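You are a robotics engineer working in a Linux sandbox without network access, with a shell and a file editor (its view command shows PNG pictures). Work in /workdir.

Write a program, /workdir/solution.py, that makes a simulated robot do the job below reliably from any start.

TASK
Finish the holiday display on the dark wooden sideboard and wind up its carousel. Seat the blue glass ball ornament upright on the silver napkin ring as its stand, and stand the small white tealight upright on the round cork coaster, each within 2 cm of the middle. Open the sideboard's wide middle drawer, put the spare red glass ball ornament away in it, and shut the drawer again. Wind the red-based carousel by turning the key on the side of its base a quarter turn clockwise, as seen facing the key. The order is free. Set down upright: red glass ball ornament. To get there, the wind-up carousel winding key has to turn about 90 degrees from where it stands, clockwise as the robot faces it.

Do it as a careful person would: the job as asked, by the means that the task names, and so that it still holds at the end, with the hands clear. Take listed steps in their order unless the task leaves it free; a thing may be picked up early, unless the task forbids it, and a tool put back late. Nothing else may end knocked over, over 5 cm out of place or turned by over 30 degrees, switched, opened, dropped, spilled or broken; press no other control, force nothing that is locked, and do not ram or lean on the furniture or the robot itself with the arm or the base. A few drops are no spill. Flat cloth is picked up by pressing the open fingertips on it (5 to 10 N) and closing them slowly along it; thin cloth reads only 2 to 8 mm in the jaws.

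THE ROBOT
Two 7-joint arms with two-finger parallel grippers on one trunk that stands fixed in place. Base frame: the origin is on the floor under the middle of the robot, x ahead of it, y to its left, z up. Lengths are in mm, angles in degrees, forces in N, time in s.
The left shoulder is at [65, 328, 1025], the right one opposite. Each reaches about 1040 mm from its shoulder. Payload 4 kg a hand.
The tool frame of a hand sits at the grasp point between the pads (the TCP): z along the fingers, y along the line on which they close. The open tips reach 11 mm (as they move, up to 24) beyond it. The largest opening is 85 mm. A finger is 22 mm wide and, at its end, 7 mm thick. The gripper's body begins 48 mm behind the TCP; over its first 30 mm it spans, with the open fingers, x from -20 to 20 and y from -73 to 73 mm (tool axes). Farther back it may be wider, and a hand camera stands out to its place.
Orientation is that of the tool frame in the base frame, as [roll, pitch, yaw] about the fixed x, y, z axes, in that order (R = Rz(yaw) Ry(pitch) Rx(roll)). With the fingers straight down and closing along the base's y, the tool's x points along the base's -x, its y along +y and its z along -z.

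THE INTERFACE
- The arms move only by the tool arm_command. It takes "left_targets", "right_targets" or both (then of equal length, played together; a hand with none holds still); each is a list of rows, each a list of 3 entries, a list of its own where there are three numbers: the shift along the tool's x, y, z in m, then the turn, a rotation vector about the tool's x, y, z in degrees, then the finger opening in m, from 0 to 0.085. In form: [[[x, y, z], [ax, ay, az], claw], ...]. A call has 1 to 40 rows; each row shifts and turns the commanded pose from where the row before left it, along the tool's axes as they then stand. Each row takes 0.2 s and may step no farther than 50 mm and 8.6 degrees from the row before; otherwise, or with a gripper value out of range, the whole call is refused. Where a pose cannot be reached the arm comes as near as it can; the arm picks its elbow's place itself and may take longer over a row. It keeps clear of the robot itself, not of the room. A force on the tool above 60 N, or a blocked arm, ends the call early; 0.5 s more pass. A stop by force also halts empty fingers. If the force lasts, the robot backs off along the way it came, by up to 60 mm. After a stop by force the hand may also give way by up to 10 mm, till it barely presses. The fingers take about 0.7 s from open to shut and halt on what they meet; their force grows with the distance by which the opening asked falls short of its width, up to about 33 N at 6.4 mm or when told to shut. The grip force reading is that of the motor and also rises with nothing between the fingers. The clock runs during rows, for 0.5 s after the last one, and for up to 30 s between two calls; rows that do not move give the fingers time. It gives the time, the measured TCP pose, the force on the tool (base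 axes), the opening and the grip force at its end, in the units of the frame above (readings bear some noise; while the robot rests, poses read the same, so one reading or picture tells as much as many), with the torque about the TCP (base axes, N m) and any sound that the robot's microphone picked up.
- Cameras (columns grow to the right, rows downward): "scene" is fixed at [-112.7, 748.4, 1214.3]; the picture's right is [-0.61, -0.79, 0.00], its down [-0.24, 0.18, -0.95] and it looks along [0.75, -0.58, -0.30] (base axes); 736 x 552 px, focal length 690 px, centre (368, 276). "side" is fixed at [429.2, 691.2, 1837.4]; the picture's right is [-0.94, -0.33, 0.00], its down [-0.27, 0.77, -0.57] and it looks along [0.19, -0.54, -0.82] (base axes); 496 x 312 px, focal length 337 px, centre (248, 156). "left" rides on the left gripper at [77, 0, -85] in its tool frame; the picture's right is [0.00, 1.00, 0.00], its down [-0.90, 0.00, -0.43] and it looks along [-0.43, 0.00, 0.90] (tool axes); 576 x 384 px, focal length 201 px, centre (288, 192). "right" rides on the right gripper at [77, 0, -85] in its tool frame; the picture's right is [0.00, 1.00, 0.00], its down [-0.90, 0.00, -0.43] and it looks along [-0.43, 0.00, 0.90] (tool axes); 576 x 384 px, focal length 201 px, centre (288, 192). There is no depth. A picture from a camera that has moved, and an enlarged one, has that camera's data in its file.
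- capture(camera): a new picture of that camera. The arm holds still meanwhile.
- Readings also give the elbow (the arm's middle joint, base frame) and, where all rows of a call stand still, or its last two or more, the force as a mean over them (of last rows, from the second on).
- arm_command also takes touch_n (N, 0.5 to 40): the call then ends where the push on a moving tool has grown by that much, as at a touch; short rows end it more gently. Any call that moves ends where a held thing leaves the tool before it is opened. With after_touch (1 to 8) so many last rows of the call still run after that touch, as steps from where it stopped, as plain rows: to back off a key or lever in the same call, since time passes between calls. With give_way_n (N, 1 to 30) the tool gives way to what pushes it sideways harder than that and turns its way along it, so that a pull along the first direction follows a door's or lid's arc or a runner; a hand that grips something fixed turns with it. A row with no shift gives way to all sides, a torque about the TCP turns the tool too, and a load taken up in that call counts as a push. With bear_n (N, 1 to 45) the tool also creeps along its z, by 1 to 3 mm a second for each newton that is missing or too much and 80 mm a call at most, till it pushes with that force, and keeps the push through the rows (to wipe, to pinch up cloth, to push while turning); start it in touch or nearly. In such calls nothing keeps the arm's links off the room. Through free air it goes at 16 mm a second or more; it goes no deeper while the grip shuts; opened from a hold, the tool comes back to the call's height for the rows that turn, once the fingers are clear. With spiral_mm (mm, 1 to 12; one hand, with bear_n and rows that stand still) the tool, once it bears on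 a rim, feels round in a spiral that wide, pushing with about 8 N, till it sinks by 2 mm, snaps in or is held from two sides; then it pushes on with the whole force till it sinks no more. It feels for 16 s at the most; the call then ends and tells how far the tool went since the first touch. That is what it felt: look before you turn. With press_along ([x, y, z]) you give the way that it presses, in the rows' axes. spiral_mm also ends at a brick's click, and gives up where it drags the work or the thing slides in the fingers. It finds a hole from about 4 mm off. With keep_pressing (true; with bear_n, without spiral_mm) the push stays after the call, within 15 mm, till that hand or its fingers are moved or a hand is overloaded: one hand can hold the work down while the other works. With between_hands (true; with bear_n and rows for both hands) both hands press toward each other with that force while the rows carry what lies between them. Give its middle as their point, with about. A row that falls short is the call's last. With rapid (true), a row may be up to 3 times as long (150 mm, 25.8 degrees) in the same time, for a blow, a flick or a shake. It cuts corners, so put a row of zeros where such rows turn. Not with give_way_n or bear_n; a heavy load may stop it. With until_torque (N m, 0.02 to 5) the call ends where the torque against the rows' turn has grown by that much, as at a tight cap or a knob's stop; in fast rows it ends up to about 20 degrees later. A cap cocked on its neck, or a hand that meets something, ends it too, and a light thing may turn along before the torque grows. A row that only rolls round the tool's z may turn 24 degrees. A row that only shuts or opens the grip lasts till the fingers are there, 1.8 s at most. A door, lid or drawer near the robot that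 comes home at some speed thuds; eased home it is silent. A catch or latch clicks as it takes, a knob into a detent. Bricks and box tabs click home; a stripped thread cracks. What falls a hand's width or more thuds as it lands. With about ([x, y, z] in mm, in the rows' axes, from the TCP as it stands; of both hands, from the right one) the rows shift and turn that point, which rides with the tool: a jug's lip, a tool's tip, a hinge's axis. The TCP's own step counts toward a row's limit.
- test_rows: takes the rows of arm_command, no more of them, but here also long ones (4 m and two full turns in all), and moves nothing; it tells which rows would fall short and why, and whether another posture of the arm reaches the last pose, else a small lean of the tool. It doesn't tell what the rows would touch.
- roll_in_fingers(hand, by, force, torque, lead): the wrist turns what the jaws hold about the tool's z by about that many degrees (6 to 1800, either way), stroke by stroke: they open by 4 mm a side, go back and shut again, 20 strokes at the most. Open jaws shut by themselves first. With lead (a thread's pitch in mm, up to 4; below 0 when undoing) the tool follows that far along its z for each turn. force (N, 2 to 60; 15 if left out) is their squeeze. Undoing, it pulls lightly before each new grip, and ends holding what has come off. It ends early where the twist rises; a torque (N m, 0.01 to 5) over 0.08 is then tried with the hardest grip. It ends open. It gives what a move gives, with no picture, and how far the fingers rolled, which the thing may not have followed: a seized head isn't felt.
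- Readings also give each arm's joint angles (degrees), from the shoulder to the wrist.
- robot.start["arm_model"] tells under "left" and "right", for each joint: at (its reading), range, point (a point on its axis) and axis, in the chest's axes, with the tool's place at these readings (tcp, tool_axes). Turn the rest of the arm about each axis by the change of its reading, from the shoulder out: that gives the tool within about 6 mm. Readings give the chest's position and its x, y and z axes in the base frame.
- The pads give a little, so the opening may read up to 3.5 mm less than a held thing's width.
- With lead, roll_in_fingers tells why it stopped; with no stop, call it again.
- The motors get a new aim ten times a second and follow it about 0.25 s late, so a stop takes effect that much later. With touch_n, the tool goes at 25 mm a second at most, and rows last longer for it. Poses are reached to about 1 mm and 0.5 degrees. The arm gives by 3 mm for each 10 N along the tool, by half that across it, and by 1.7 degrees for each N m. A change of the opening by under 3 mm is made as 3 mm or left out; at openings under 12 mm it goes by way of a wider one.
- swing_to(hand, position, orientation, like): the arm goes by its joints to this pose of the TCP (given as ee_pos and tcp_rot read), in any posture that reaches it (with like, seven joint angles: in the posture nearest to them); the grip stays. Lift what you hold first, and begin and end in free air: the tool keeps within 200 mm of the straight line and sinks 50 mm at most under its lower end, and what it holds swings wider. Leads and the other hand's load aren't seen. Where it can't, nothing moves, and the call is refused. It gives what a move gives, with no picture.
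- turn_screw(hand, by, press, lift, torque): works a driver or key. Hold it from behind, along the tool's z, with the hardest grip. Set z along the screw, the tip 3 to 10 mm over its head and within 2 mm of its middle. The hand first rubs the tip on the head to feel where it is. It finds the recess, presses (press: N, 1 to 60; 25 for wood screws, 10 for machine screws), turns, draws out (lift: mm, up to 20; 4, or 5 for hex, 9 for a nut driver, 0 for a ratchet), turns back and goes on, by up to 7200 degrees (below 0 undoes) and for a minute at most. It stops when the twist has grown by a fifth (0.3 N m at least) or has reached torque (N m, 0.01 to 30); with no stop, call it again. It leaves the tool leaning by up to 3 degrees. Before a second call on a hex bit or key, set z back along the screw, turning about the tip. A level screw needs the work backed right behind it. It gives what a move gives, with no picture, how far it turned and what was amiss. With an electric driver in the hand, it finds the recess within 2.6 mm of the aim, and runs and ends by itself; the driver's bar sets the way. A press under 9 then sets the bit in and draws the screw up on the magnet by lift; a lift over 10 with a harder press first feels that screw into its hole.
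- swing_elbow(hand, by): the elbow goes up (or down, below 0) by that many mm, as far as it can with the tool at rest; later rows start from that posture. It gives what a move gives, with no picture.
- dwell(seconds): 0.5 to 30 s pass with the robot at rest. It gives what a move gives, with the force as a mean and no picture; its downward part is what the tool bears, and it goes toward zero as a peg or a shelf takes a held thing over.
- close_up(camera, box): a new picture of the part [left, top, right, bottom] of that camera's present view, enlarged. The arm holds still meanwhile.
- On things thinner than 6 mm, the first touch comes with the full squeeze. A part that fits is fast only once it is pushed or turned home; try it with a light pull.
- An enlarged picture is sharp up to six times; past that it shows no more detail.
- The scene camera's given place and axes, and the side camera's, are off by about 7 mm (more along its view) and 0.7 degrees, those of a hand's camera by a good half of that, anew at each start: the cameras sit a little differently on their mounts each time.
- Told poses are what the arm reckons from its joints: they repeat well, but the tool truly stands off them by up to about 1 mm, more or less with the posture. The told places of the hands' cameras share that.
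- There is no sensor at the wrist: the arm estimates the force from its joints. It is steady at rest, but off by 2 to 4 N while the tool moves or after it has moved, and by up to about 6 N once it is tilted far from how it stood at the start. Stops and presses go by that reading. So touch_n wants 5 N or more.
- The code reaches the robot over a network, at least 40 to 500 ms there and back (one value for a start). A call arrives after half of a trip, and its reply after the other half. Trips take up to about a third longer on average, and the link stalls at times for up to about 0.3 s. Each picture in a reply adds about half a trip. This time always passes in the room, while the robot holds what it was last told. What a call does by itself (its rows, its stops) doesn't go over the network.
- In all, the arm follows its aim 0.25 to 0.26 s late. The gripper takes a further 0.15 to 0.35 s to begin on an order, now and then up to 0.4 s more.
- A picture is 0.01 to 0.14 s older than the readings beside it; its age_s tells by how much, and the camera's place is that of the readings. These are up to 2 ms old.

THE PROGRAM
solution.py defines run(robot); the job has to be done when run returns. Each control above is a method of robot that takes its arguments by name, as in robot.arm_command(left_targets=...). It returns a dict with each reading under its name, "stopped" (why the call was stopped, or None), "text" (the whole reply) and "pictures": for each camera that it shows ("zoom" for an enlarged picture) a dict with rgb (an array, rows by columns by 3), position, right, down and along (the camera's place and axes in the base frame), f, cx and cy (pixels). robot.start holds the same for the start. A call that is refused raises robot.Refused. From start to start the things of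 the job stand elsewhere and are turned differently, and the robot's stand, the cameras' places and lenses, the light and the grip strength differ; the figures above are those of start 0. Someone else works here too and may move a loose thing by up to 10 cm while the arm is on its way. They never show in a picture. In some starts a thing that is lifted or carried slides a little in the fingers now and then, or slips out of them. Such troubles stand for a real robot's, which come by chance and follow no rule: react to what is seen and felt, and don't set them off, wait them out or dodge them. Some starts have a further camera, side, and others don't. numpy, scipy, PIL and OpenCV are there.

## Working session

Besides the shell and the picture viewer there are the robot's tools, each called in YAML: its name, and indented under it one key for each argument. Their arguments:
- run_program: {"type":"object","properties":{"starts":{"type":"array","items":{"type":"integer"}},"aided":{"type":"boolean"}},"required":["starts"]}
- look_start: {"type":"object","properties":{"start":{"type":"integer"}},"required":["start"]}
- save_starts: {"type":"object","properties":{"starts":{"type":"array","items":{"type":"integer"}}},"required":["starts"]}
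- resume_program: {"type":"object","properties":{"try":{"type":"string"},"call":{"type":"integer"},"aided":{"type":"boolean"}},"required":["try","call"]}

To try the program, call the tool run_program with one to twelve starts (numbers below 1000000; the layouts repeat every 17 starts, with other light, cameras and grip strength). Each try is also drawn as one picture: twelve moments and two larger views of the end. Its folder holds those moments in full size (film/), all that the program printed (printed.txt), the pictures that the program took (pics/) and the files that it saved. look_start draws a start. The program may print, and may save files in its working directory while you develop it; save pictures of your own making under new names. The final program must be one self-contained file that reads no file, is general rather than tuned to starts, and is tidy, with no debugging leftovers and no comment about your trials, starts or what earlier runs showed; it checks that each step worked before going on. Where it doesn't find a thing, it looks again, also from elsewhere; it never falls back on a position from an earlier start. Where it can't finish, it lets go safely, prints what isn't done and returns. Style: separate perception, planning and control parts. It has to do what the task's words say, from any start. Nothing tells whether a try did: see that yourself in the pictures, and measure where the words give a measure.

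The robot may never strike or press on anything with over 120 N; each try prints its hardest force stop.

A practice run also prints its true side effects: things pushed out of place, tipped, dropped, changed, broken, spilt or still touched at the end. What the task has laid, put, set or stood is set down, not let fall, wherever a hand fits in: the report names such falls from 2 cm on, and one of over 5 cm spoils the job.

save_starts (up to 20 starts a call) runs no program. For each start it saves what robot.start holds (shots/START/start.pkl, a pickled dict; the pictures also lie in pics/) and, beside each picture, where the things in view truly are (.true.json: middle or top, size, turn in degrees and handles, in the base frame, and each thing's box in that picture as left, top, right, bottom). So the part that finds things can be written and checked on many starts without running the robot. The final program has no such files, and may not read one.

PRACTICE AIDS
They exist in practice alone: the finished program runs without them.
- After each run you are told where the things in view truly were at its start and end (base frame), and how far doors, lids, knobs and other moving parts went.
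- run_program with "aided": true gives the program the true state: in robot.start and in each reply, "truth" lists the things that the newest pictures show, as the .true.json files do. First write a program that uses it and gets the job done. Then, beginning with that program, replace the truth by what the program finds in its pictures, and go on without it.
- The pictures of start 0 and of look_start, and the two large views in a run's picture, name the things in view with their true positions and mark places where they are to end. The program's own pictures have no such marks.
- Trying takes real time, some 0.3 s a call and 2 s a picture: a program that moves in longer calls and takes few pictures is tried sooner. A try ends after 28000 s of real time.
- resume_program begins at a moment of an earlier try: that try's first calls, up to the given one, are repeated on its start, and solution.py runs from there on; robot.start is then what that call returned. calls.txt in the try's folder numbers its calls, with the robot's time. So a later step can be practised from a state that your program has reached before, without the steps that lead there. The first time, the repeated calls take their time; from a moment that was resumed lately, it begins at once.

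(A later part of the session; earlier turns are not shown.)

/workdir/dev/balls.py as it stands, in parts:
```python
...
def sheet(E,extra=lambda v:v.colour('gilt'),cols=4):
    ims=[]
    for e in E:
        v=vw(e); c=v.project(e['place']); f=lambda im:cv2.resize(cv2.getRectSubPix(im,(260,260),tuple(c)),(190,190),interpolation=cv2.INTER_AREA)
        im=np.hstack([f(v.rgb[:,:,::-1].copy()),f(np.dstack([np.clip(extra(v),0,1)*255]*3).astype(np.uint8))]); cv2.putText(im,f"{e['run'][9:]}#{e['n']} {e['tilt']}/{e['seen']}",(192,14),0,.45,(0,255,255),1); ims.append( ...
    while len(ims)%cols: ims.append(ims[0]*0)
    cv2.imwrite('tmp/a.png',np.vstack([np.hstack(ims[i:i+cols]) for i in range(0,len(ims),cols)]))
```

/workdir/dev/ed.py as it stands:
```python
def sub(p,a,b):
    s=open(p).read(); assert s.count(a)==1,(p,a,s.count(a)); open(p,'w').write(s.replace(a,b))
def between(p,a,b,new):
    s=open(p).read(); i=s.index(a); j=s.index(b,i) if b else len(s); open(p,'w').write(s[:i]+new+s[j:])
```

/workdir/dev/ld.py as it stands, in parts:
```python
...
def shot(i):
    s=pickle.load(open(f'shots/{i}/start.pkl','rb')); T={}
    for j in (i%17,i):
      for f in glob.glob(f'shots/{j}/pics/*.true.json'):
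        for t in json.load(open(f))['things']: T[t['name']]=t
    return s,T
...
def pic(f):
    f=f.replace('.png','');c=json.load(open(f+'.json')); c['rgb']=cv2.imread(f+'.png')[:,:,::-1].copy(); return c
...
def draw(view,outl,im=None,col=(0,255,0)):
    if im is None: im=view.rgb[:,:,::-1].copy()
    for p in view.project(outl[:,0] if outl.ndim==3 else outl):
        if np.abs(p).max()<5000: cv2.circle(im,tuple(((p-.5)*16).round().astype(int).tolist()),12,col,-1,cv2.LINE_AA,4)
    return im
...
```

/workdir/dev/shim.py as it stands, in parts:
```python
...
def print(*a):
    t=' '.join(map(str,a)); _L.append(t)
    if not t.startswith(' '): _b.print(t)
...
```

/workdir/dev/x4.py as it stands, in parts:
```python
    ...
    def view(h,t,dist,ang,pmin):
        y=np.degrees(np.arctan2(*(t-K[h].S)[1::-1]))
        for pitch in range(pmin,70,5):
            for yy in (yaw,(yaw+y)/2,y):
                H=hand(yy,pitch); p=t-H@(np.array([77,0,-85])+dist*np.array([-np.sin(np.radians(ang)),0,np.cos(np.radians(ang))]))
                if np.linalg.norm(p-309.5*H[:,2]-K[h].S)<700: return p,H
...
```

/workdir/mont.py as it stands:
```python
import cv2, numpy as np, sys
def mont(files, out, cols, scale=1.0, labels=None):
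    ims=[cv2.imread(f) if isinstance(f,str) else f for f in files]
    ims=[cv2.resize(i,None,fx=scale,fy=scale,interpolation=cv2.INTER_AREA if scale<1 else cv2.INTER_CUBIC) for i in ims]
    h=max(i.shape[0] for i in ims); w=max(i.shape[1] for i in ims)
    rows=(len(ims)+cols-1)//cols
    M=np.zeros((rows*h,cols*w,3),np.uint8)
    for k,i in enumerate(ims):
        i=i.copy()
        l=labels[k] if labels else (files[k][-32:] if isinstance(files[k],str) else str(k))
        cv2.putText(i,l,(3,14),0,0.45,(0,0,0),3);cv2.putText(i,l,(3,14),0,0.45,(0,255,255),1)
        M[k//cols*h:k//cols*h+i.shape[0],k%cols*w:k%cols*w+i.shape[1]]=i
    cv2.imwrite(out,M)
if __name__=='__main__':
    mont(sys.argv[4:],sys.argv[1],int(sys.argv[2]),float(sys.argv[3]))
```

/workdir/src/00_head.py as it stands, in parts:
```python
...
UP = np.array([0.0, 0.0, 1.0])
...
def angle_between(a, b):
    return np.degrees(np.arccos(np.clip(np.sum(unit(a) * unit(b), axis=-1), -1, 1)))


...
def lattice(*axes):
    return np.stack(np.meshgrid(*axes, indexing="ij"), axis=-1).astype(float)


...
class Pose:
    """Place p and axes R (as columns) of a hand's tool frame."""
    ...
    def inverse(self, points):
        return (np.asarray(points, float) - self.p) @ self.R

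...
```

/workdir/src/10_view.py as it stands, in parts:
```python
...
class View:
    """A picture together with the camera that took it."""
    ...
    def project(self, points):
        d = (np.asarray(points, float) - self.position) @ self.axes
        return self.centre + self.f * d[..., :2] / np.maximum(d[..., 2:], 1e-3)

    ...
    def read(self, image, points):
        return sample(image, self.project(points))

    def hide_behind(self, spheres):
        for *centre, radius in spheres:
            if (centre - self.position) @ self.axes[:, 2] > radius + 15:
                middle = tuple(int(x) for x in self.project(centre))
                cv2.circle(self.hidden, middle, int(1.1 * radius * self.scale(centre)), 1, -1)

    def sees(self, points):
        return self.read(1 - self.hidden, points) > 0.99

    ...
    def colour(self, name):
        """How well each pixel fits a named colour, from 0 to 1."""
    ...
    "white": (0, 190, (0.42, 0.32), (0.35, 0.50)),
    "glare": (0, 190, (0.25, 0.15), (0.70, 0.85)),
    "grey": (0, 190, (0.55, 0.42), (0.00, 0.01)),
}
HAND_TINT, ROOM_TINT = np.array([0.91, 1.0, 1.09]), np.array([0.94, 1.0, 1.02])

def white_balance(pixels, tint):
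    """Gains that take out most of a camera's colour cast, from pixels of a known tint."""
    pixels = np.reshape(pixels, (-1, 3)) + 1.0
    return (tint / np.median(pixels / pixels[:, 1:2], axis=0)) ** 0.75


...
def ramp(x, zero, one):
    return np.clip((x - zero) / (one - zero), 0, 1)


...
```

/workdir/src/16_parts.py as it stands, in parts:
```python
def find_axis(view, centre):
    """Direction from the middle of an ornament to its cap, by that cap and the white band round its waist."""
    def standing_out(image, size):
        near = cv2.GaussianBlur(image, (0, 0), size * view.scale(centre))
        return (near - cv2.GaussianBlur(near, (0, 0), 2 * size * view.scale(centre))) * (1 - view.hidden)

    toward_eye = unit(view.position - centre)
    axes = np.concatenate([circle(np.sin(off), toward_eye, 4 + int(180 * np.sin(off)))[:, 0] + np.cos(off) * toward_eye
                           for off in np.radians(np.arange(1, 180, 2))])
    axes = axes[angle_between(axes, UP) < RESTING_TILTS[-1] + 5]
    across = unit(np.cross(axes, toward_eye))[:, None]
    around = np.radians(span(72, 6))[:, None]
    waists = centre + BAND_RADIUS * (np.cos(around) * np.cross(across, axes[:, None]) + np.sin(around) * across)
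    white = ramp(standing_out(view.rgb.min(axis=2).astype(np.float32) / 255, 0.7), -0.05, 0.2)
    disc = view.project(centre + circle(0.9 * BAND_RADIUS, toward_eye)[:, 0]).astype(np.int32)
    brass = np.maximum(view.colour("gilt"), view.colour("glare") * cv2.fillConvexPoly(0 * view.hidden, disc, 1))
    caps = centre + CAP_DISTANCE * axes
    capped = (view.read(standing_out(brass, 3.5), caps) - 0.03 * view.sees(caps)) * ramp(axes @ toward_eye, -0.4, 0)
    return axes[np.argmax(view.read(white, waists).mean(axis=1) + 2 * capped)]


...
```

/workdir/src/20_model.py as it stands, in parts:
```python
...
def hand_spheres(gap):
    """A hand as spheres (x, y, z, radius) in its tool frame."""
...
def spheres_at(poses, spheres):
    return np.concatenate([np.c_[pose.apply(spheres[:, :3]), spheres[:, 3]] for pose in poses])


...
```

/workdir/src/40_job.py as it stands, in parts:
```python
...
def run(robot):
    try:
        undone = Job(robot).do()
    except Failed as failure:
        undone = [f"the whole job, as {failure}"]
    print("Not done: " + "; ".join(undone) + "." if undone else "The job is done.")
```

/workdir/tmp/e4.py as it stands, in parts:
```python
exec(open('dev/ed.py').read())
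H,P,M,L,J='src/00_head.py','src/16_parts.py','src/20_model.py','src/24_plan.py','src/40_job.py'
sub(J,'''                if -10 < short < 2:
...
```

```bash
cd /workdir && sed -n 125,175p src/24_plan.py; cat dev/balls.py dev/ld.py dev/shim.py dev/build.sh dev/ed.py
```

```text
        return self._complete(draft for draft in by_cost(drafts)
                              if obstacles.clearance(spheres_at(draft.poses, hand)) > 35)

    def pulls(self, opening):
        """Plans to pinch the drawer's pull from above and below, and to slide the drawer."""
        board = self.scene.board
        bar = board.base(PULL - [self.scene.opening, 0, 0])
        travel = (self.scene.opening - opening) * board.axes[:, 0]
        obstacles, hand = Obstacles(self.scene), hand_spheres(PULL_GAP)
        drafts = []
        for dip, slant, roll in itertools.product((10, 15, 20, 25), span(50, 10), (-90, 90)):
            dipped = board.axes @ turn([0, 1, 0], dip)
            R = dipped @ hand_axes(slant, 90, roll)
            overhang = (PULL_GAP / 2 + PAD_THICKNESS) * np.sin(np.radians(dip))
            bite = (FRONT - 1.5 - overhang) / dipped[:, 0].dot(board.axes[:, 0])
            corner = PAD_HALF_WIDTH * abs(np.sin(np.radians(slant)))
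            grip = Pose(bar + (bite - corner) * dipped[:, 0], R).backed(fingertip(0))
            slid = grip.shifted(travel)
            way_in = way_off_pull(grip, board, self.scene.opening)[::-1]
            poses = way_in + [grip, slid] + way_off_pull(slid, board, opening)
            room = obstacles.clearance(spheres_at([grip], hand), pads_may_touch=True)
            drafts += self._drafts(PULL_GAP, poses, cramped(room + 10) + ((dip - 14) / 10) ** 2 + (slant / 45) ** 2)
        return self._complete(by_cost(drafts), count=8, scene=replace(self.scene, opening=0.0))

    def key_pushes(self, key, goal):
        """Plans to come down on the knob and to push it round to an angle."""
        obstacles, hand = Obstacles(self.scene, without=(Key,)), hand_spheres(KEY_GAP)
        drafts = []
        for pitch in range(33, 61, 3):
            first, last = (key_pose(key, hand_axes(key.yaw, pitch), angle) for angle in (key.angle, goal))
            room = obstacles.clearance(spheres_at([first, last], hand), pads_may_touch=True)
            drafts += self._drafts(KEY_GAP, [first.backed(70), first, last],
                                   cramped(room) / 4 + ((pitch - 50) / 15) ** 2)
        return self._complete(by_cost(drafts))

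    def _descents(self, kind, places, obstacles, pitch, roll=0.0):
        """Drafts to come straight down to a thing at one of some places, the cheapest first."""
        hand, drafts = hand_spheres(open_gap(kind)), []
        for place, aside in itertools.product(places, span(100, 10)):
            pose = grasp_pose(kind, place, hand_axes(self.scene.board.yaw + aside, pitch, roll))
            above = pose.at_height(max(pose.p[2], TOP) + HOVER)
            room = obstacles.clearance(spheres_at(way_through([pose, above], 50), hand), pads_may_touch=not roll)
            drafts += self._drafts(open_gap(kind), [above, pose, above], cramped(room) + (aside / 90) ** 2)
        return by_cost(drafts)

    def transfers(self, kind, goals, stand=None):
        """Plans to pick a thing up from above and to set it down at one of some places."""
        at_pick, at_put = (Obstacles(self.scene, without) for without in ([kind], [kind, stand]))
        drafts = []
        for pitch in range(25, 61, 5):
            picks = self._descents(kind, [self.scene.places[kind]], at_pick, pitch)
exec(open('dev/ld.py').read())
D=pickle.load(open('tmp/balls.pkl','rb'))
def vw(e):
    v=View(pic(e['file'])); v.position,v.axes=e['position'],e['axes']; v.hide_behind(spheres_at([Pose(*e['pose'])],hand_spheres(e['gap']))); return v
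def sheet(E,extra=lambda v:v.colour('gilt'),cols=4):
    ims=[]
    for e in E:
        v=vw(e); c=v.project(e['place']); f=lambda im:cv2.resize(cv2.getRectSubPix(im,(260,260),tuple(c)),(190,190),interpolation=cv2.INTER_AREA)
        im=np.hstack([f(v.rgb[:,:,::-1].copy()),f(np.dstack([np.clip(extra(v),0,1)*255]*3).astype(np.uint8))]); cv2.putText(im,f"{e['run'][9:]}#{e['n']} {e['tilt']}/{e['seen']}",(192,14),0,.45,(0,255,255),1); ims.append(im)
    while len(ims)%cols: ims.append(ims[0]*0)
    cv2.imwrite('tmp/a.png',np.vstack([np.hstack(ims[i:i+cols]) for i in range(0,len(ims),cols)]))
import glob, json, pickle, sys, time, os
sys.path.insert(0,'/workdir')
exec(''.join(open(f).read() for f in sorted(glob.glob('/workdir/src/*.py'))))
from mont import mont
np.set_printoptions(precision=1,suppress=True,linewidth=170)
def shot(i):
    s=pickle.load(open(f'shots/{i}/start.pkl','rb')); T={}
    for j in (i%17,i):
      for f in glob.glob(f'shots/{j}/pics/*.true.json'):
        for t in json.load(open(f))['things']: T[t['name']]=t
    return s,T
def true_board(T):
    d=T['lowboy middle drawer']; return Sideboard(at_height(d['handles'][0],0),np.degrees(np.arctan2(-d['axis'][1],-d['axis'][0])))
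SHOTS=sorted(int(os.path.basename(d)) for d in glob.glob('shots/*'))
def pic(f):
    f=f.replace('.png','');c=json.load(open(f+'.json')); c['rgb']=cv2.imread(f+'.png')[:,:,::-1].copy(); return c
def dataset():
    for d in sorted(glob.glob('runs/006_*'),key=lambda d:int(d.split('start')[1])):
        J=json.load(open(d+'/log.json')); fs=sorted(glob.glob(d+'/pics/*.png')); fs=[f for f in fs if '/000_' not in f]
        for e,f in zip(J['log'],fs): e['file']=f
        yield int(d.split('start')[1]),J['seen'],J['log']
def draw(view,outl,im=None,col=(0,255,0)):
    if im is None: im=view.rgb[:,:,::-1].copy()
    for p in view.project(outl[:,0] if outl.ndim==3 else outl):
        if np.abs(p).max()<5000: cv2.circle(im,tuple(((p-.5)*16).round().astype(int).tolist()),12,col,-1,cv2.LINE_AA,4)
    return im
def calibrated():
    for i,S,L in dataset():
        for e in L:
            v=View(pic(e['file'])); P=Pose(*map(np.array,e['pose']))
            if e['tag']=='fingers': x,sc=find_mount_error(v,P,e['gap'])
            v.position+=P.R@x[:3]; v.axes=P.R@turn(x[3:],1)@P.R.T@v.axes; e['view']=v; e['P']=P
            if 'wide' in e['tag']: v.hidden[222:]=1
        yield i,S,L
NAMES={RED:'red glass ornament',BLUE:'blue glass ornament',TEALIGHT:'tealight',RING:'sterling napkin ring',COASTER:'coaster'}
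def replay(d):
    S=pickle.load(open(d+'/log.pkl','rb'))
    fs=[f for f in sorted(glob.glob(d+'/pics/*.png'),key=lambda f:int(os.path.basename(f).split('_')[0])) if '/000_' not in f]
    fs=fs[len(fs)-len(S['views']):] if len(fs)>=len(S['views']) else fs[2:]
    for n,(e,f) in enumerate(zip(S['views'],fs),1):
        v=View(pic(f)); v.position,v.axes=e['position'],e['axes']; e['P']=Pose(*e['pose'])
        assert abs(v.f-e['f'])<1,(f,v.f,e['f'])
        v.hide_behind(spheres_at([e['P']],hand_spheres(e.get('realgap',e['gap']))))
        e['view'],e['file'],e['n']=v,f,n
    return S

# ---------------- development shim
import json as _json, traceback as _tb, pickle as _pk
np.set_printoptions(precision=1,suppress=True,linewidth=200)
_N={RED:'red glass ornament',BLUE:'blue glass ornament',TEALIGHT:'tealight',RING:'sterling napkin ring',COASTER:'coaster'}
_S=dict(T={},views=[],t=0)
import builtins as _b
_L=[]
def print(*a):
    t=' '.join(map(str,a)); _L.append(t)
    if not t.startswith(' '): _b.print(t)
def _truth(r):
    t=r.get('truth')
    if t is not None and r.get('pictures'):
        if isinstance(t,dict): t=t['things']
        _S['T']={x['name']:x for x in t}
def _wrap(owner,name,after):
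    f=getattr(owner,name) if not isinstance(owner,dict) else owner[name]
    def g(*a,**k):
        r=f(*a,**k); after(r,*a,**k); return r
    if isinstance(owner,dict): owner[name]=g
    else: setattr(owner,name,g)
def _call(r,arm,control,**k):
    _S['t']=r['time']
    if control in('capture','close_up'): _truth(r); return
    o={x:y for x,y in k.items() if x in('touch_n','give_way_n')}
    extra=f" dq {np.abs(arm.joints-k['like']).max():.0f}" if control=='swing_to' else f" rows {len(k[arm.side+'_targets'])} {o or ''}"
    snd={x:y for x,y in r.items() if 'sound' in x and y}
    print(f"  {r['time']:.0f} {arm.side[0]} {control[:5]}{extra} p{arm.pose.p} q{arm.joints.round().astype(int)} F{arm._read('wrist_force')} g{arm._read('finger_gap')}/{arm.squeeze}",(r['stopped'] or '')[:110],snd or '')
    for x in snd: arm.reading[x]=None
_wrap(Arm,'_call',_call)
def _look(v,arm,*a,**k):
    _S['views'].append(dict(t=_S['t'],side=arm.side,position=v.position,axes=v.axes,f=v.f,centre=v.centre,pose=(arm.pose.p,arm.pose.R),gap=arm.gap,realgap=arm.opening,load=arm.load and arm.load.name,args=a,truth=_S['T'],by=[f.name for f in _tb.extract_stack()[-7:-2]]))
_wrap(Arm,'look',_look)
def _sight(r,view,kind,near,reach,*a):
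    if _tb.extract_stack()[-3].name!='recognise': return
    t=_S['T'].get(_N[kind]); print(f"   #{len(_S['views'])} sight {kind.name} {r.place} s{r.score:.2f}", f"err{(r.place-t['centre'])[:2]} tilt {t['tilt']} foot {t['foot_top_z'][0]}" if t else '')
_wrap(globals(),'sight',_sight)
_wrap(globals(),'find_axis',lambda r,*a:print('     cap',None if r is None else f'{angle_between(r,UP):.0f}'))
def _tk():
    t=_S['T'].get('wind-up carousel winding key'); return (t['pivot'],t['now']) if t else ''
_wrap(globals(),'fit_key',lambda r,*a:print(f"   #{len(_S['views'])} key {r[0].point(70)} a{r[0].angle:.1f} s{r[1]:.2f}",_tk()))
def _tp():
    t=_S['T'].get('lowboy middle drawer'); return (t['handles'],t['now']) if t else ''
_wrap(globals(),'find_pull',lambda r,*a:print(f"   #{len(_S['views'])} pull {r.place} s{r.score:.2f}",_tp()))
_wrap(globals(),'sight_carousel',lambda r,*a:print(f"   carousel {r.place} s{r.score:.2f}"))
_wrap(globals(),'find_mount_error',lambda r,*a:print(f"   mount {r[0]} s{r[1]:.2f}"))
_wrap(globals(),'find_sideboard',lambda r,*a:print(f"   board {r[0].origin} {r[0].yaw} s{r[1]:.2f}"))
_wrap(globals(),'find_bare_floor',lambda r,*a:print(f"   #{len(_S['views'])} bare {len(r)}"))
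_wrap(globals(),'find_clutter',lambda r,*a:(_S.update(clutter=r),print(f"   clutter {len(r)}")))
for _n in('pulls','key_pushes','transfers','rightings','deliveries'):
    _wrap(Planner,_n,lambda r,*a,_n=_n,**k:print(' PLAN',_n,[(p.side[0],round(float(p.cost),1)) for p in r[:4]],*([r[0].poses[0].R[:,2]*100,r[0].poses[-1].R[:,2]*100] if r else [])))
_wrap(Arm,'can_follow',lambda r,*a:r or print('  CANNOT FOLLOW'))
_run=run
def run(robot):
    try: _run(robot)
    except Exception: print(_tb.format_exc())
    finally:
        with open('log.pkl','wb') as f: _pk.dump(_S,f)
        with open('log.txt','w') as f: f.write('\n'.join(_L)+'\n')
import copy as _cp
def _keep(r,P,*a,**k):
    s=P.scene; _S.setdefault('plans',[]).append(dict(t=_S['t'],n=len(r),board=(s.board.origin,s.board.yaw),places={k.name:v for k,v in s.places.items()},axes={k.name:v for k,v in s.axes.items()},carousel=s.carousel,clutter=s.clutter,opening=s.opening,joints={h:x.joints for h,x in P.arms.items()},kind=a[0].name))
for _n in('transfers','rightings'): _wrap(Planner,_n,_keep)
#!/bin/bash
cd /workdir
python3 - "$@" <<'P'
import glob,sys
s='\n\n\n'.join(open(f).read().strip('\n') for f in sorted(glob.glob('src/*.py')))+'\n'
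for f in sys.argv[1:]: s+=open(f).read()
open('solution.py','w').write(s); compile(s,'s','exec'); print(s.count('\n'),'lines')
P
def sub(p,a,b):
    s=open(p).read(); assert s.count(a)==1,(p,a,s.count(a)); open(p,'w').write(s.replace(a,b))
def between(p,a,b,new):
    s=open(p).read(); i=s.index(a); j=s.index(b,i) if b else len(s); open(p,'w').write(s[:i]+new+s[j:])
```

```bash
cd /workdir && ls runs/018_start77412 runs/018_start77412/pics | head -120; cat runs/018_start77412/printed.txt; cat dev/t_plan.py; ls shots | wc -l
```

```text
runs/018_start77412:
calls.txt
film
film.png
pics
printed.txt
solution.py

runs/018_start77412/pics:
000_left.json
000_left.png
000_right.json
000_right.png
000_scene.json
000_scene.png
000_side.json
000_side.png
003_zoom.json
003_zoom.png
006_zoom.json
006_zoom.png
008_zoom.json
008_zoom.png
009_zoom.json
009_zoom.png
011_zoom.json
011_zoom.png
012_zoom.json
012_zoom.png
013_zoom.json
013_zoom.png
014_zoom.json
014_zoom.png
015_zoom.json
015_zoom.png
016_left.json
016_left.png
017_zoom.json
017_zoom.png
020_left.json
020_left.png
023_zoom.json
023_zoom.png
027_zoom.json
027_zoom.png
035_zoom.json
035_zoom.png
037_zoom.json
037_zoom.png
042_zoom.json
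042_zoom.png
065_zoom.json
065_zoom.png
067_zoom.json
067_zoom.png
069_zoom.json
069_zoom.png
070_zoom.json
070_zoom.png
071_zoom.json
071_zoom.png
073_zoom.json
073_zoom.png
074_zoom.json
074_zoom.png
075_zoom.json
075_zoom.png
076_zoom.json
076_zoom.png
077_zoom.json
077_zoom.png
085_zoom.json
085_zoom.png
087_zoom.json
087_zoom.png
089_zoom.json
089_zoom.png
092_zoom.json
092_zoom.png
096_zoom.json
096_zoom.png
105_zoom.json
105_zoom.png
111_zoom.json
111_zoom.png
128_zoom.json
128_zoom.png
130_zoom.json
130_zoom.png
131_zoom.json
131_zoom.png
132_zoom.json
132_zoom.png
134_zoom.json
134_zoom.png
141_zoom.json
141_zoom.png
143_zoom.json
143_zoom.png
145_zoom.json
145_zoom.png
147_zoom.json
147_zoom.png
151_zoom.json
151_zoom.png
153_zoom.json
153_zoom.png
161_zoom.json
161_zoom.png
165_zoom.json
165_zoom.png
166_zoom.json
166_zoom.png
167_zoom.json
167_zoom.png
168_zoom.json
168_zoom.png
169_zoom.json
169_zoom.png
170_zoom.json
While trying to seat the blue ornament on the ring: no hand can get there.
While trying to seat the blue ornament on the ring: no hand can get there.
While trying to seat the blue ornament on the ring: no hand can get there.
While trying to seat the blue ornament on the ring: no hand can get there.
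While trying to seat the blue ornament on the ring: no hand can get there.
While trying to seat the blue ornament on the ring: no hand can get there.
While trying to seat the blue ornament on the ring: no hand can get there.
While trying to seat the blue ornament on the ring: no hand can get there.
Not done: seat the blue ornament on the ring.
from ld import *
class Fake:
    Refused=KeyError
    def __init__(s,start): s.start=start
def desc(pl,b):
    if not pl: return 'NONE'
    p=pl[0]; e=lambda P:(Rotation.from_matrix(b.axes.T@P.R@turn(UP,180)).as_euler('ZYZ',degrees=True)*[1,-1,1]+[0,180,0]).round().astype(int)
    return f"{p.side[0]} c{p.cost:.1f} {e(p.poses[0])}"+(f"{e(p.poses[-1])}" if len(p.poses)==6 else '')+f" q{p.posture.round().astype(int)}"
LIM=float(sys.argv[1])
for i in map(int,sys.argv[2:]):
    s,T=shot(i); b=true_board(T); r=Fake(s); arms={h:Arm(r,h) for h in('left','right')}
    sc=Scene(b); P=Planner(sc,arms); print('==',i,b.origin)
    def go(tag,f):
        t=time.time(); pl=f(); t=time.time()-t
        if not pl: print(tag,'NONE'); return
        p=pl[0]; a=arms[p.side]
        for o in arms.values():
            if o is not a and not o.resting and tag!='rest': go('rest',lambda:[P.rest(o.side)])
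        t2=time.time()
        try: ro=P.route(a,p.posture)
        except Failed: ro=None
        t2=time.time()-t2
        q=a.limb.follow(p.posture,way_through(p.poses))
        if (tag in('key','open','shut','red','tea','blue') and (p.cost>LIM)) or ro is None or len(ro)>4: print(f'{tag:7s}',desc(pl,b),'route',None if ro is None else len(ro),'dq',round(np.abs(p.posture-a.joints).max()),'q6min',round(np.abs(q[:,5]).min()),f'{t:.1f}+{t2:.1f}s')
        a.reading={**a.reading,p.side+'_joint angles':q[-1]}; a.resting=tag=='rest'; a.gap=p.gap
    go('rest',lambda:[P.rest('left')]); go('rest',lambda:[P.rest('right')])
    go('vpull',lambda:P.views(b.base(PULL),60,b.yaw,38,210))
    y=b.local(np.zeros(3))[1]+190
    over=lambda:go('over',lambda:P.views(b.base([190,y,TOP]),200,b.yaw,60,420))
    over()
    sc.places={k:at_height(T[n]['centre'],TOP+k.level) for k,n in NAMES.items()}; sc.carousel=b.base([135,-495,TOP]); sc.clutter=b.base(lattice([300.],span(500,10),np.arange(860,1000,10)).reshape(-1,3))
    key=Key(sc.carousel,b.yaw,0)
    go('vkey',lambda:P.views(key.point(95),55,b.yaw,45,200)); go('key',lambda:P.key_pushes(key,90))
    a=arms['right']; a.reading['right_joint angles']=a.limb.follow(a.joints,[a.limb.forward(a.joints)[0].shifted(z*UP) for z in(20,40,70)])[-1]
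    go('open',lambda:P.pulls(240)); sc.opening=240
    go('vpull',lambda:P.views(b.base(PULL-[240,0,0]),60,b.yaw,38,210))
    go('vdraw',lambda:P.views(b.base([-108,0,723]),90,b.yaw,85,400)); over()
    go('red',lambda:P.transfers(RED,[b.base([x,y,723+29.5]) for x in(-90,-100,-110) for y in(-150,-140,140,150)])); del sc.places[RED]
    go('shut',lambda:P.pulls(0)); sc.opening=0
    go('tea',lambda:P.transfers(TEALIGHT,[at_height(sc.places[COASTER],TOP+21)],COASTER)); sc.places[TEALIGHT]=at_height(sc.places[COASTER],TOP+21)
    go('blue',lambda:P.transfers(BLUE,[at_height(sc.places[RING],TOP+55.5)],RING))
40
```

```bash
cd /workdir && cat > dev/t_gain.py <<'E'
exec(open('dev/ld.py').read())
seen={}
for d in sorted(glob.glob('runs/*_start*')):
    s=int(d.split('start')[1]); 
    if os.path.exists(d+'/pics/000_left.png'): seen.setdefault(s,d)
def tool_view(d,side):
    p=pic(f'{d}/pics/000_{side}.png'); v=View(p)
    # nominal tool-frame camera
    s0,_=shot(0); R=Rotation.from_euler('xyz',s0[side+'_tcp_rot'],degrees=True).as_matrix(); P=Pose(np.array(s0[side+'_ee_pos']),R); v0=View(s0['pictures'][side])
    v.position,v.axes=P.inverse(v0.position),R.T@v0.axes
    return v
A=lattice([14], [-54, -50, -46, 46, 50, 54], np.arange(-52, -32)).reshape(-1, 3)
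B=lattice([14], [-48, -44, -40, 40, 44, 48], np.arange(-58, -40)).reshape(-1, 3)
if __name__=='__main__':
  out={}
  for nm,K in (('A',A),('B',B)):
    T=[]
    for s,d in seen.items():
        for side in('left','right'):
            v=tool_view(d,side); px=v.read(v.rgb,K)+1.0; T.append(np.median(px/px[:,1:2],axis=0)); out[nm,s,side]=T[-1]
    T=np.array(T); print(nm,len(T),'mean',T.mean(0)*100,'sd',T.std(0)*100,'min',T.min(0)*100,'max',T.max(0)*100)
  print([ (k,(v*100).round()) for k,v in out.items() if k[1]==52301])
  dd=np.array([out['A',s,h]-out['B',s,h] for s in seen for h in('left','right')]); print('diff sd',dd.std(0)*100,np.abs(dd).max(0)*100)
  ims=[]
  for s in list(seen)[-8:]:
    for side in('left','right'):
        v=tool_view(seen[s],side); im=draw(v,B); ims.append(im[220:,100:480])
  cv2.imwrite('tmp/a.png',np.vstack([np.hstack(ims[i:i+4]) for i in range(0,16,4)]))
E
python3 dev/t_gain.py
```

```text
A 166 mean [ 87.3 100.  113.6] sd [3.7 0.  3.6] min [ 69.1 100.  104.9] max [ 98.6 100.  126.6]
B 166 mean [ 87.3 100.  113.5] sd [3.4 0.  3. ] min [ 70.  100.  106.8] max [ 98.8 100.  125.4]
[(('A', 52301, 'left'), array([ 86., 100., 115.])), (('A', 52301, 'right'), array([ 69., 100., 127.])), (('B', 52301, 'left'), array([ 88., 100., 114.])), (('B', 52301, 'right'), array([ 70., 100., 125.]))]
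diff sd [1.4 0.  1.6] [4.9 0.  4.9]
```

View /workdir/tmp/a.png

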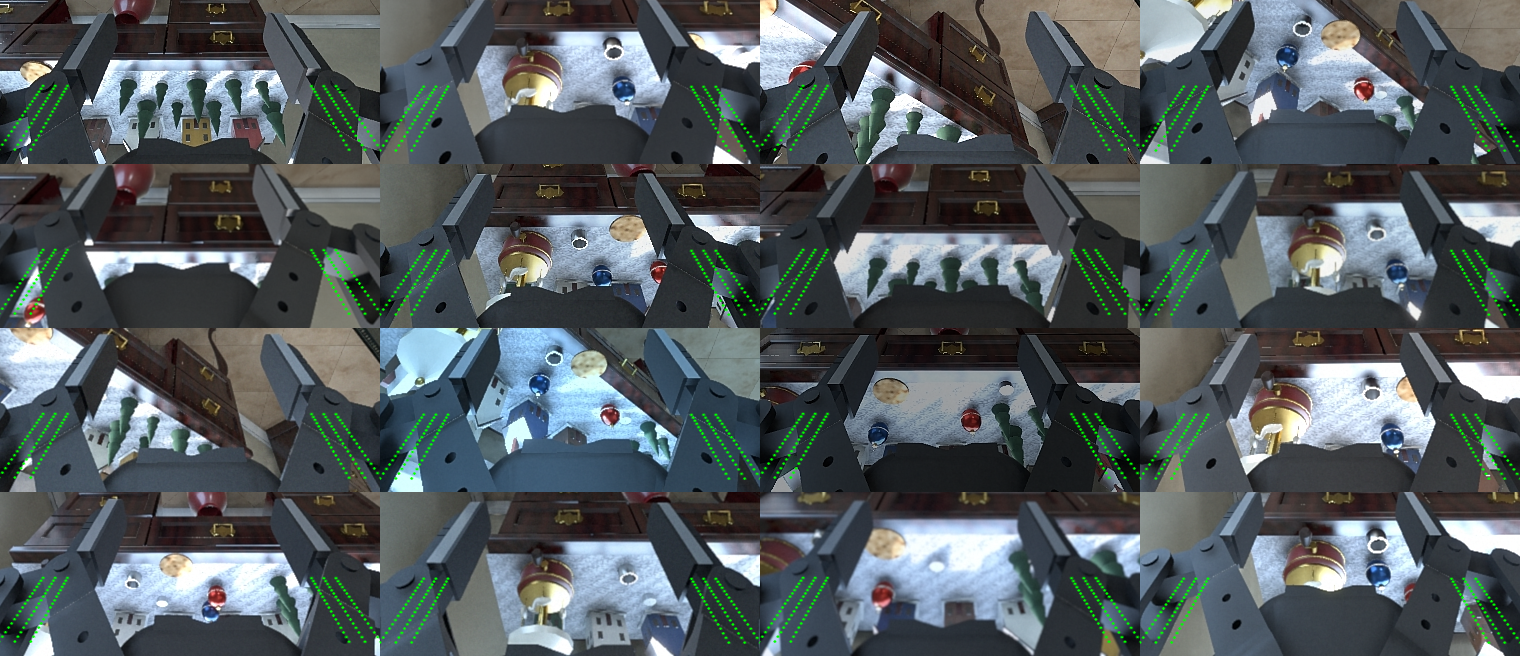

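```bash
cd /workdir && python3 - <<'E'
exec(open('dev/ed.py').read())
sub('src/30_control.py',"lattice([14], [-54, -50, -46, 46, 50, 54], np.arange(-52, -32))","lattice([14], [-48, -44, -40, 40, 44, 48], np.arange(-58, -40))")
sub('src/10_view.py',"np.array([0.91, 1.0, 1.09])","np.array([0.87, 1.0, 1.14])")
E
cat > dev/t_axis3.py <<'E'
exec(open('dev/t_gain.py').read().split("if __name__")[0])
D=pickle.load(open('tmp/balls.pkl','rb'))
print(D[0].keys(), D[0]['run'])
@functools.cache
def gains(run,side):
    v=tool_view(run if run.startswith('runs') else 'runs/'+run,side); return white_balance(v.read(v.rgb,B),HAND_TINT)
def vw(e):
    v=View(pic(e['file']),gains(os.path.dirname(os.path.dirname(e['file'])),e['side'])); v.position,v.axes=e['position'],e['axes']; v.hide_behind(spheres_at([Pose(*e['pose'])],hand_spheres(e['gap']))); return v
exec('def sheet'+open('dev/balls.py').read().split('def sheet')[1])
if __name__=='__main__':
  t=time.time(); bad=[]
  for e in D:
    e['old']=e['seen']; e['seen']=round(float(angle_between(find_axis(vw(e),e['place']),UP)))
    if abs(e['seen']-e['tilt'])>12: bad.append(e)
  err=np.array([abs(e['seen']-e['tilt']) for e in D]); print(len(D),len(bad),np.percentile(err,[50,90,99]),time.time()-t)
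  for e in bad: print(e['run'],e['n'],e['tilt'],e['seen'],e['old'],e['gap'])
  pickle.dump(bad,open('tmp/bad.pkl','wb'))
  if bad: sheet(bad[:24])
E
python3 dev/t_axis3.py
```

```text
dict_keys(['run', 'n', 'file', 'position', 'axes', 'pose', 'gap', 'kind', 'place', 'tilt', 'seen']) 012_start17Traceback (most recent call last):
  File "/workdir/dev/t_axis3.py", line 13, in <module>
    e['old']=e['seen']; e['seen']=round(float(angle_between(find_axis(vw(e),e['place']),UP)))
                                                                      ~~^^^
  File "/workdir/dev/t_axis3.py", line 8, in vw
    v=View(pic(e['file']),gains(os.path.dirname(os.path.dirname(e['file'])),e['side'])); v.position,v.axes=e['position'],e['axes']; v.hide_behind(spheres_at([Pose(*e['pose'])],hand_spheres(e['gap']))); return v
                                                                            ~^^^^^^^^
KeyError: 'side'
```

```bash
cd /workdir && python3 - <<'E'
import pickle,functools,os,glob
D=pickle.load(open('tmp/balls.pkl','rb'))
exec(open('dev/ld.py').read())
@functools.cache
def L(run): return pickle.load(open(f'runs/{run}/log.pkl','rb'))['views']
for e in D: e['side']=L(e['run'])[e['n']-1]['side']
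pickle.dump(D,open('tmp/balls.pkl','wb'))
print(sorted({e['run'] for e in D}))
E
python3 dev/t_axis3.py
```

```text
['012_start17', '012_start19', '012_start21', '012_start22', '012_start23', '012_start24', '012_start27', '012_start29', '012_start30', '012_start31', '012_start32', '012_start33', '013_start201', '013_start202', '013_start203', '013_start204', '013_start205', '013_start206', '013_start207', '013_start208', '013_start209', '013_start210', '013_start211', '013_start213', '014_start301', '014_start302', '014_start303', '014_start305', '014_start308', '014_start310', '014_start311', '014_start315', '015_start400', '015_start401', '015_start402', '015_start405', '015_start407', '015_start408', '015_start409', '015_start410', '015_start412', '015_start413', '015_start415', '015_start416', '016_start301', '016_start302', '016_start303', '016_start308', '016_start311', '016_start315', '016_start403', '016_start417', '019_start52301', '019_start77412']
dict_keys(['run', 'n', 'file', 'position', 'axes', 'pose', 'gap', 'kind', 'place', 'tilt', 'seen', 'side']) 012_start17
1531 25 [ 2.   3.  38.2] 118.43841505050659
014_start302 29 111 69 69 77.2
014_start302 32 111 71 71 76.9
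014_start302 33 111 69 69 77.9
014_start302 36 111 71 71 76.9
014_start302 37 111 70 70 76.9
014_start302 123 111 71 71 77.2
014_start302 126 111 71 71 77.2
014_start302 130 111 70 70 77.6
014_start302 133 111 71 71 77.2
014_start302 134 111 69 69 77.2
014_start305 32 73 107 107 84.7
014_start305 41 73 107 107 85.2
014_start305 64 73 107 107 85.2
014_start305 73 73 107 107 85.2
014_start305 117 73 105 105 84.7
014_start305 121 73 105 105 84.7
014_start308 26 73 89 89 59.2
014_start310 175 111 13 112 85.0
014_start310 176 111 31 111 77.2
014_start310 177 111 30 112 77.2
014_start310 178 111 33 111 77.2
014_start310 179 111 38 111 77.2
019_start52301 83 73 20 108 77.5
019_start52301 100 39 17 19 58.7
019_start52301 140 73 107 107 76.8
```

View /workdir/tmp/a.png

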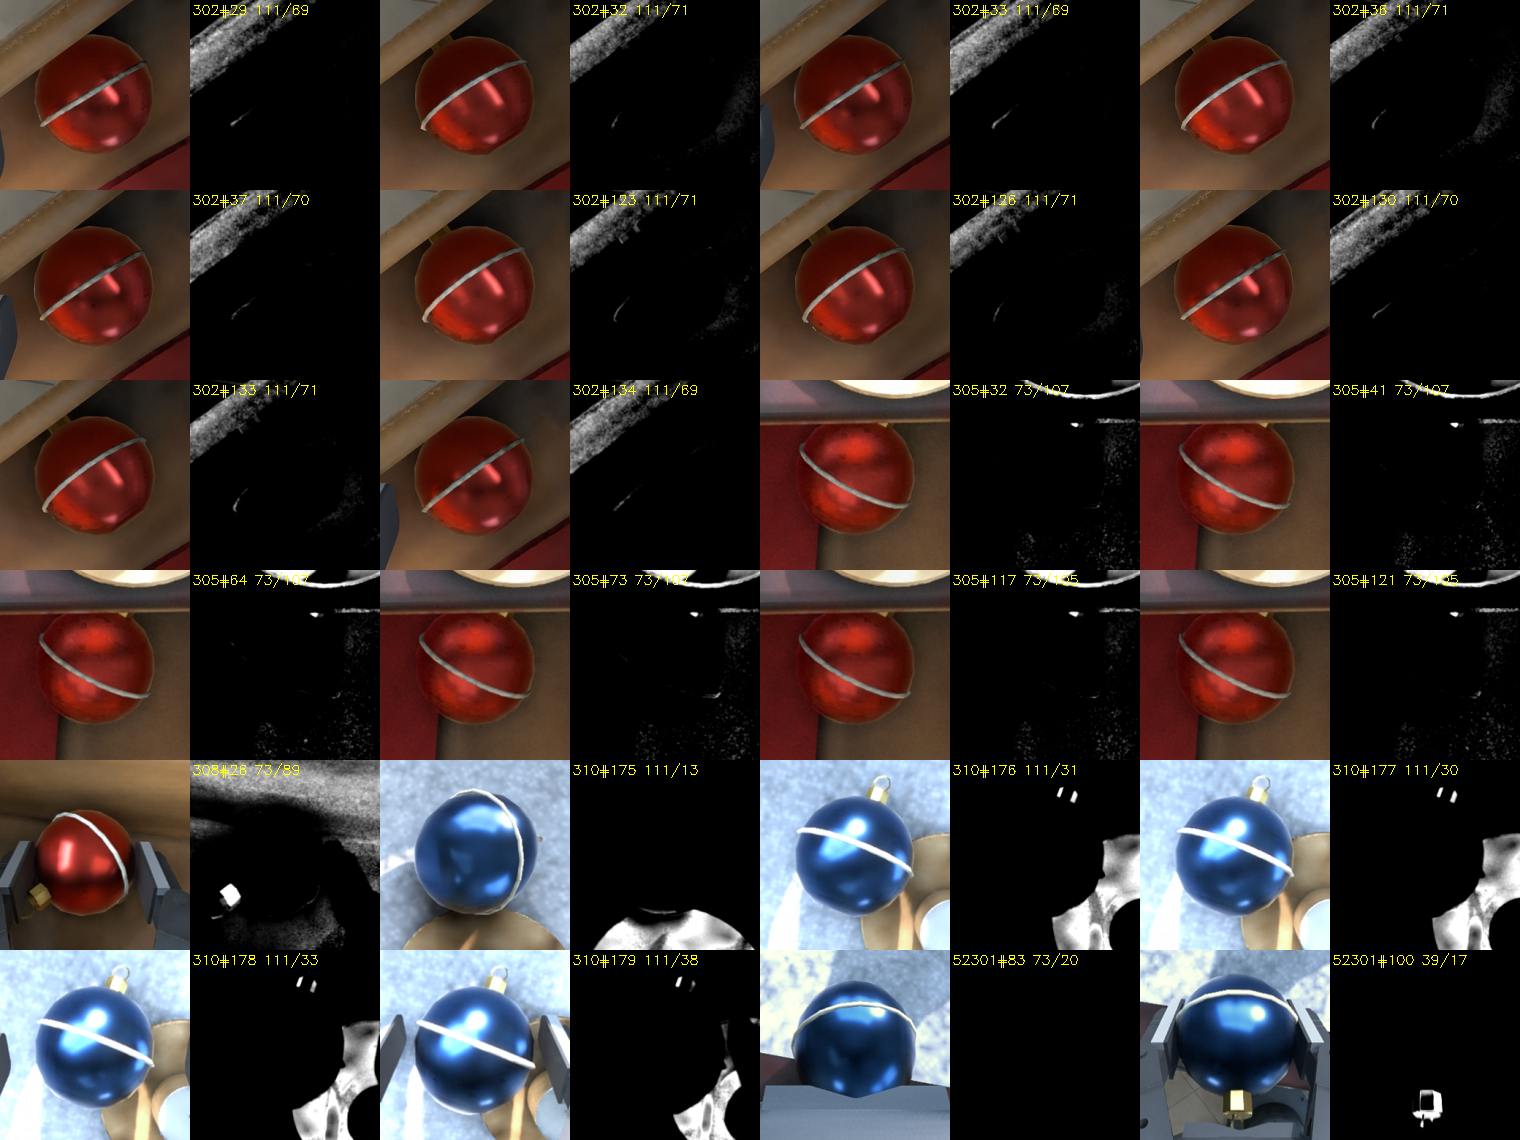

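```bash
cd /workdir && python3 - <<'E'
exec(open('dev/ed.py').read())
between('src/16_parts.py',"    disc = view.project(","    caps = centre","")
sub('src/16_parts.py','''    capped = (view.read(standing_out(brass, 3.5), caps) - 0.03 * view.sees(caps)) * ramp(axes @ toward_eye, -0.4, 0)
''','''    brassy = view.read(standing_out(view.colour("gilt"), 3.5), caps) - 0.03 * view.sees(caps)
    capped = brassy * ramp(axes @ toward_eye, -0.4, 0)
''')
sub('src/10_view.py','''    "glare": (0, 190, (0.25, 0.15), (0.70, 0.85)),\n''','')
E
sed -n 1,22p src/16_parts.py; python3 dev/t_axis3.py
```

```text
def find_axis(view, centre):
    """Direction from the middle of an ornament to its cap, by that cap and the white band round its waist."""
    def standing_out(image, size):
        near = cv2.GaussianBlur(image, (0, 0), size * view.scale(centre))
        return (near - cv2.GaussianBlur(near, (0, 0), 2 * size * view.scale(centre))) * (1 - view.hidden)

    toward_eye = unit(view.position - centre)
    axes = np.concatenate([circle(np.sin(off), toward_eye, 4 + int(180 * np.sin(off)))[:, 0] + np.cos(off) * toward_eye
                           for off in np.radians(np.arange(1, 180, 2))])
    axes = axes[angle_between(axes, UP) < RESTING_TILTS[-1] + 5]
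    across = unit(np.cross(axes, toward_eye))[:, None]
    around = np.radians(span(72, 6))[:, None]
    waists = centre + BAND_RADIUS * (np.cos(around) * np.cross(across, axes[:, None]) + np.sin(around) * across)
    white = ramp(standing_out(view.rgb.min(axis=2).astype(np.float32) / 255, 0.7), -0.05, 0.2)
    caps = centre + CAP_DISTANCE * axes
    brassy = view.read(standing_out(view.colour("gilt"), 3.5), caps) - 0.03 * view.sees(caps)
    capped = brassy * ramp(axes @ toward_eye, -0.4, 0)
    return axes[np.argmax(view.read(white, waists).mean(axis=1) + 2 * capped)]


# ---- the drawer and the carousel

dict_keys(['run', 'n', 'file', 'position', 'axes', 'pose', 'gap', 'kind', 'place', 'tilt', 'seen', 'side']) 012_start17
1531 21 [ 2.  4. 34.] 114.12024807929993
014_start302 29 111 69 69 77.2
014_start302 32 111 71 71 76.9
014_start302 33 111 69 69 77.9
014_start302 36 111 71 71 76.9
014_start302 37 111 70 70 76.9
014_start302 123 111 71 71 77.2
014_start302 126 111 71 71 77.2
014_start302 130 111 70 70 77.6
014_start302 133 111 71 71 77.2
014_start302 134 111 69 69 77.2
014_start305 32 73 107 107 84.7
014_start305 41 73 107 107 85.2
014_start305 64 73 107 107 85.2
014_start305 73 73 107 107 85.2
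014_start305 85 5 96 96 57.1
014_start305 117 73 105 105 84.7
014_start305 121 73 105 105 84.7
014_start308 26 73 89 89 59.2
019_start52301 83 73 108 108 77.5
019_start52301 100 39 19 19 58.7
019_start52301 140 73 107 107 76.8
```

```bash
cd /workdir && sed -n 1,25p runs/018_start77412/calls.txt | cut -c1-200; sed -n 160,185p runs/018_start77412/calls.txt | cut -c1-200; cat runs/018_start77412/pics/003_zoom.json; grep -n "PLAN\|board\|clutter\|pull" runs/019_start77412/log.txt; diff <(sed '/development shim/,$d' runs/019_start77412/solution.py) tmp/solution_017.py
```

```text
1 7.8 s swing_to
2 8.1 s close_up
3 16.1 s swing_to
4 16.4 s close_up
5 20.8 s swing_to
6 21.0 s close_up
7 21.4 s close_up
8 21.9 s close_up
9 22.4 s close_up
10 23.1 s close_up
11 24.0 s close_up
12 24.8 s close_up
13 25.3 s capture
14 25.7 s close_up
15 27.2 s arm_command
16 27.4 s capture
17 34.3 s swing_to
18 34.6 s close_up
19 38.8 s swing_to
20 42.1 s swing_to
21 42.3 s close_up
22 44.1 s swing_to
23 45.7 s arm_command
24 45.9 s test_rows
25 47.5 s arm_command
160 305.3 s close_up
161 305.7 s close_up
162 306.4 s close_up
163 306.8 s close_up
164 307.2 s close_up
165 307.6 s close_up
166 308.3 s close_up
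167 308.7 s close_up
168 309.1 s close_up
169 309.5 s close_up
170 310.2 s close_up
171 310.6 s close_up
172 311.0 s close_up
173 311.4 s close_up
174 315.7 s swing_to
{"position": [424.8, 460.3, 1361.7], "right": [-0.0003, -1.0, -0.0025], "down": [-0.9968, 0.0005, -0.0794], "along": [0.0794, 0.0025, -0.9968], "f": 429.1, "cx": 288.0, "cy": 25.6, "age_s": 0.033}1:   board [736. 256.   0.] 0.0 s1.85
18:   clutter 3271
20:   #12 pull [732.2 274.9 753.6] s0.79 ([[735.0, 275.0, 754.0]], 0.0)
24: PLAN key_pushes [('l', 1.0), ('l', 1.1), ('r', 1.7), ('r', 1.7)] [ 86.6   0.  -50. ] [ 86.6   0.  -50. ]
36: PLAN pulls [('l', 1.4), ('l', 1.6), ('l', 1.8), ('r', 1.9)] [ 74.   64.3 -19.8] [ 74.   64.3 -19.8]
51:   #17 pull [493.1 274.3 755. ] s0.76 ([[495.0, 275.0, 754.0]], 239.8)
65: PLAN transfers [('l', 4.4), ('l', 4.5), ('l', 4.5), ('l', 4.7)] [ 63.3 -11.2 -76.6] [ 49.2 -41.3 -76.6]
96:   #33 pull [493.4 274.4 755.2] s0.77 ([[495.0, 275.0, 754.0]], 239.8)
97: PLAN pulls [('r', 0.5), ('r', 0.7), ('r', 0.7), ('r', 0.8)] [ 90.8  34.2 -24.3] [ 90.8  34.2 -24.3]
110:   #34 pull [733.2 274.6 754.8] s0.75 ([[735.0, 275.0, 754.0]], 0.0)
117: PLAN transfers [('l', 5.7), ('l', 5.7), ('l', 5.9), ('l', 6.1)] [ 80.7 -14.2 -57.4] [ 80.7 -14.2 -57.4]
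147: PLAN transfers [('l', 2.5), ('l', 2.8), ('l', 2.8), ('l', 2.9)] [ 81.9   0.  -57.4] [ 81.9   0.  -57.4]
178:   #57 pull [732.5 275.4 753.6] s0.78 ([[735.0, 275.0, 754.0]], 0.0)
1670d1669
< 
```

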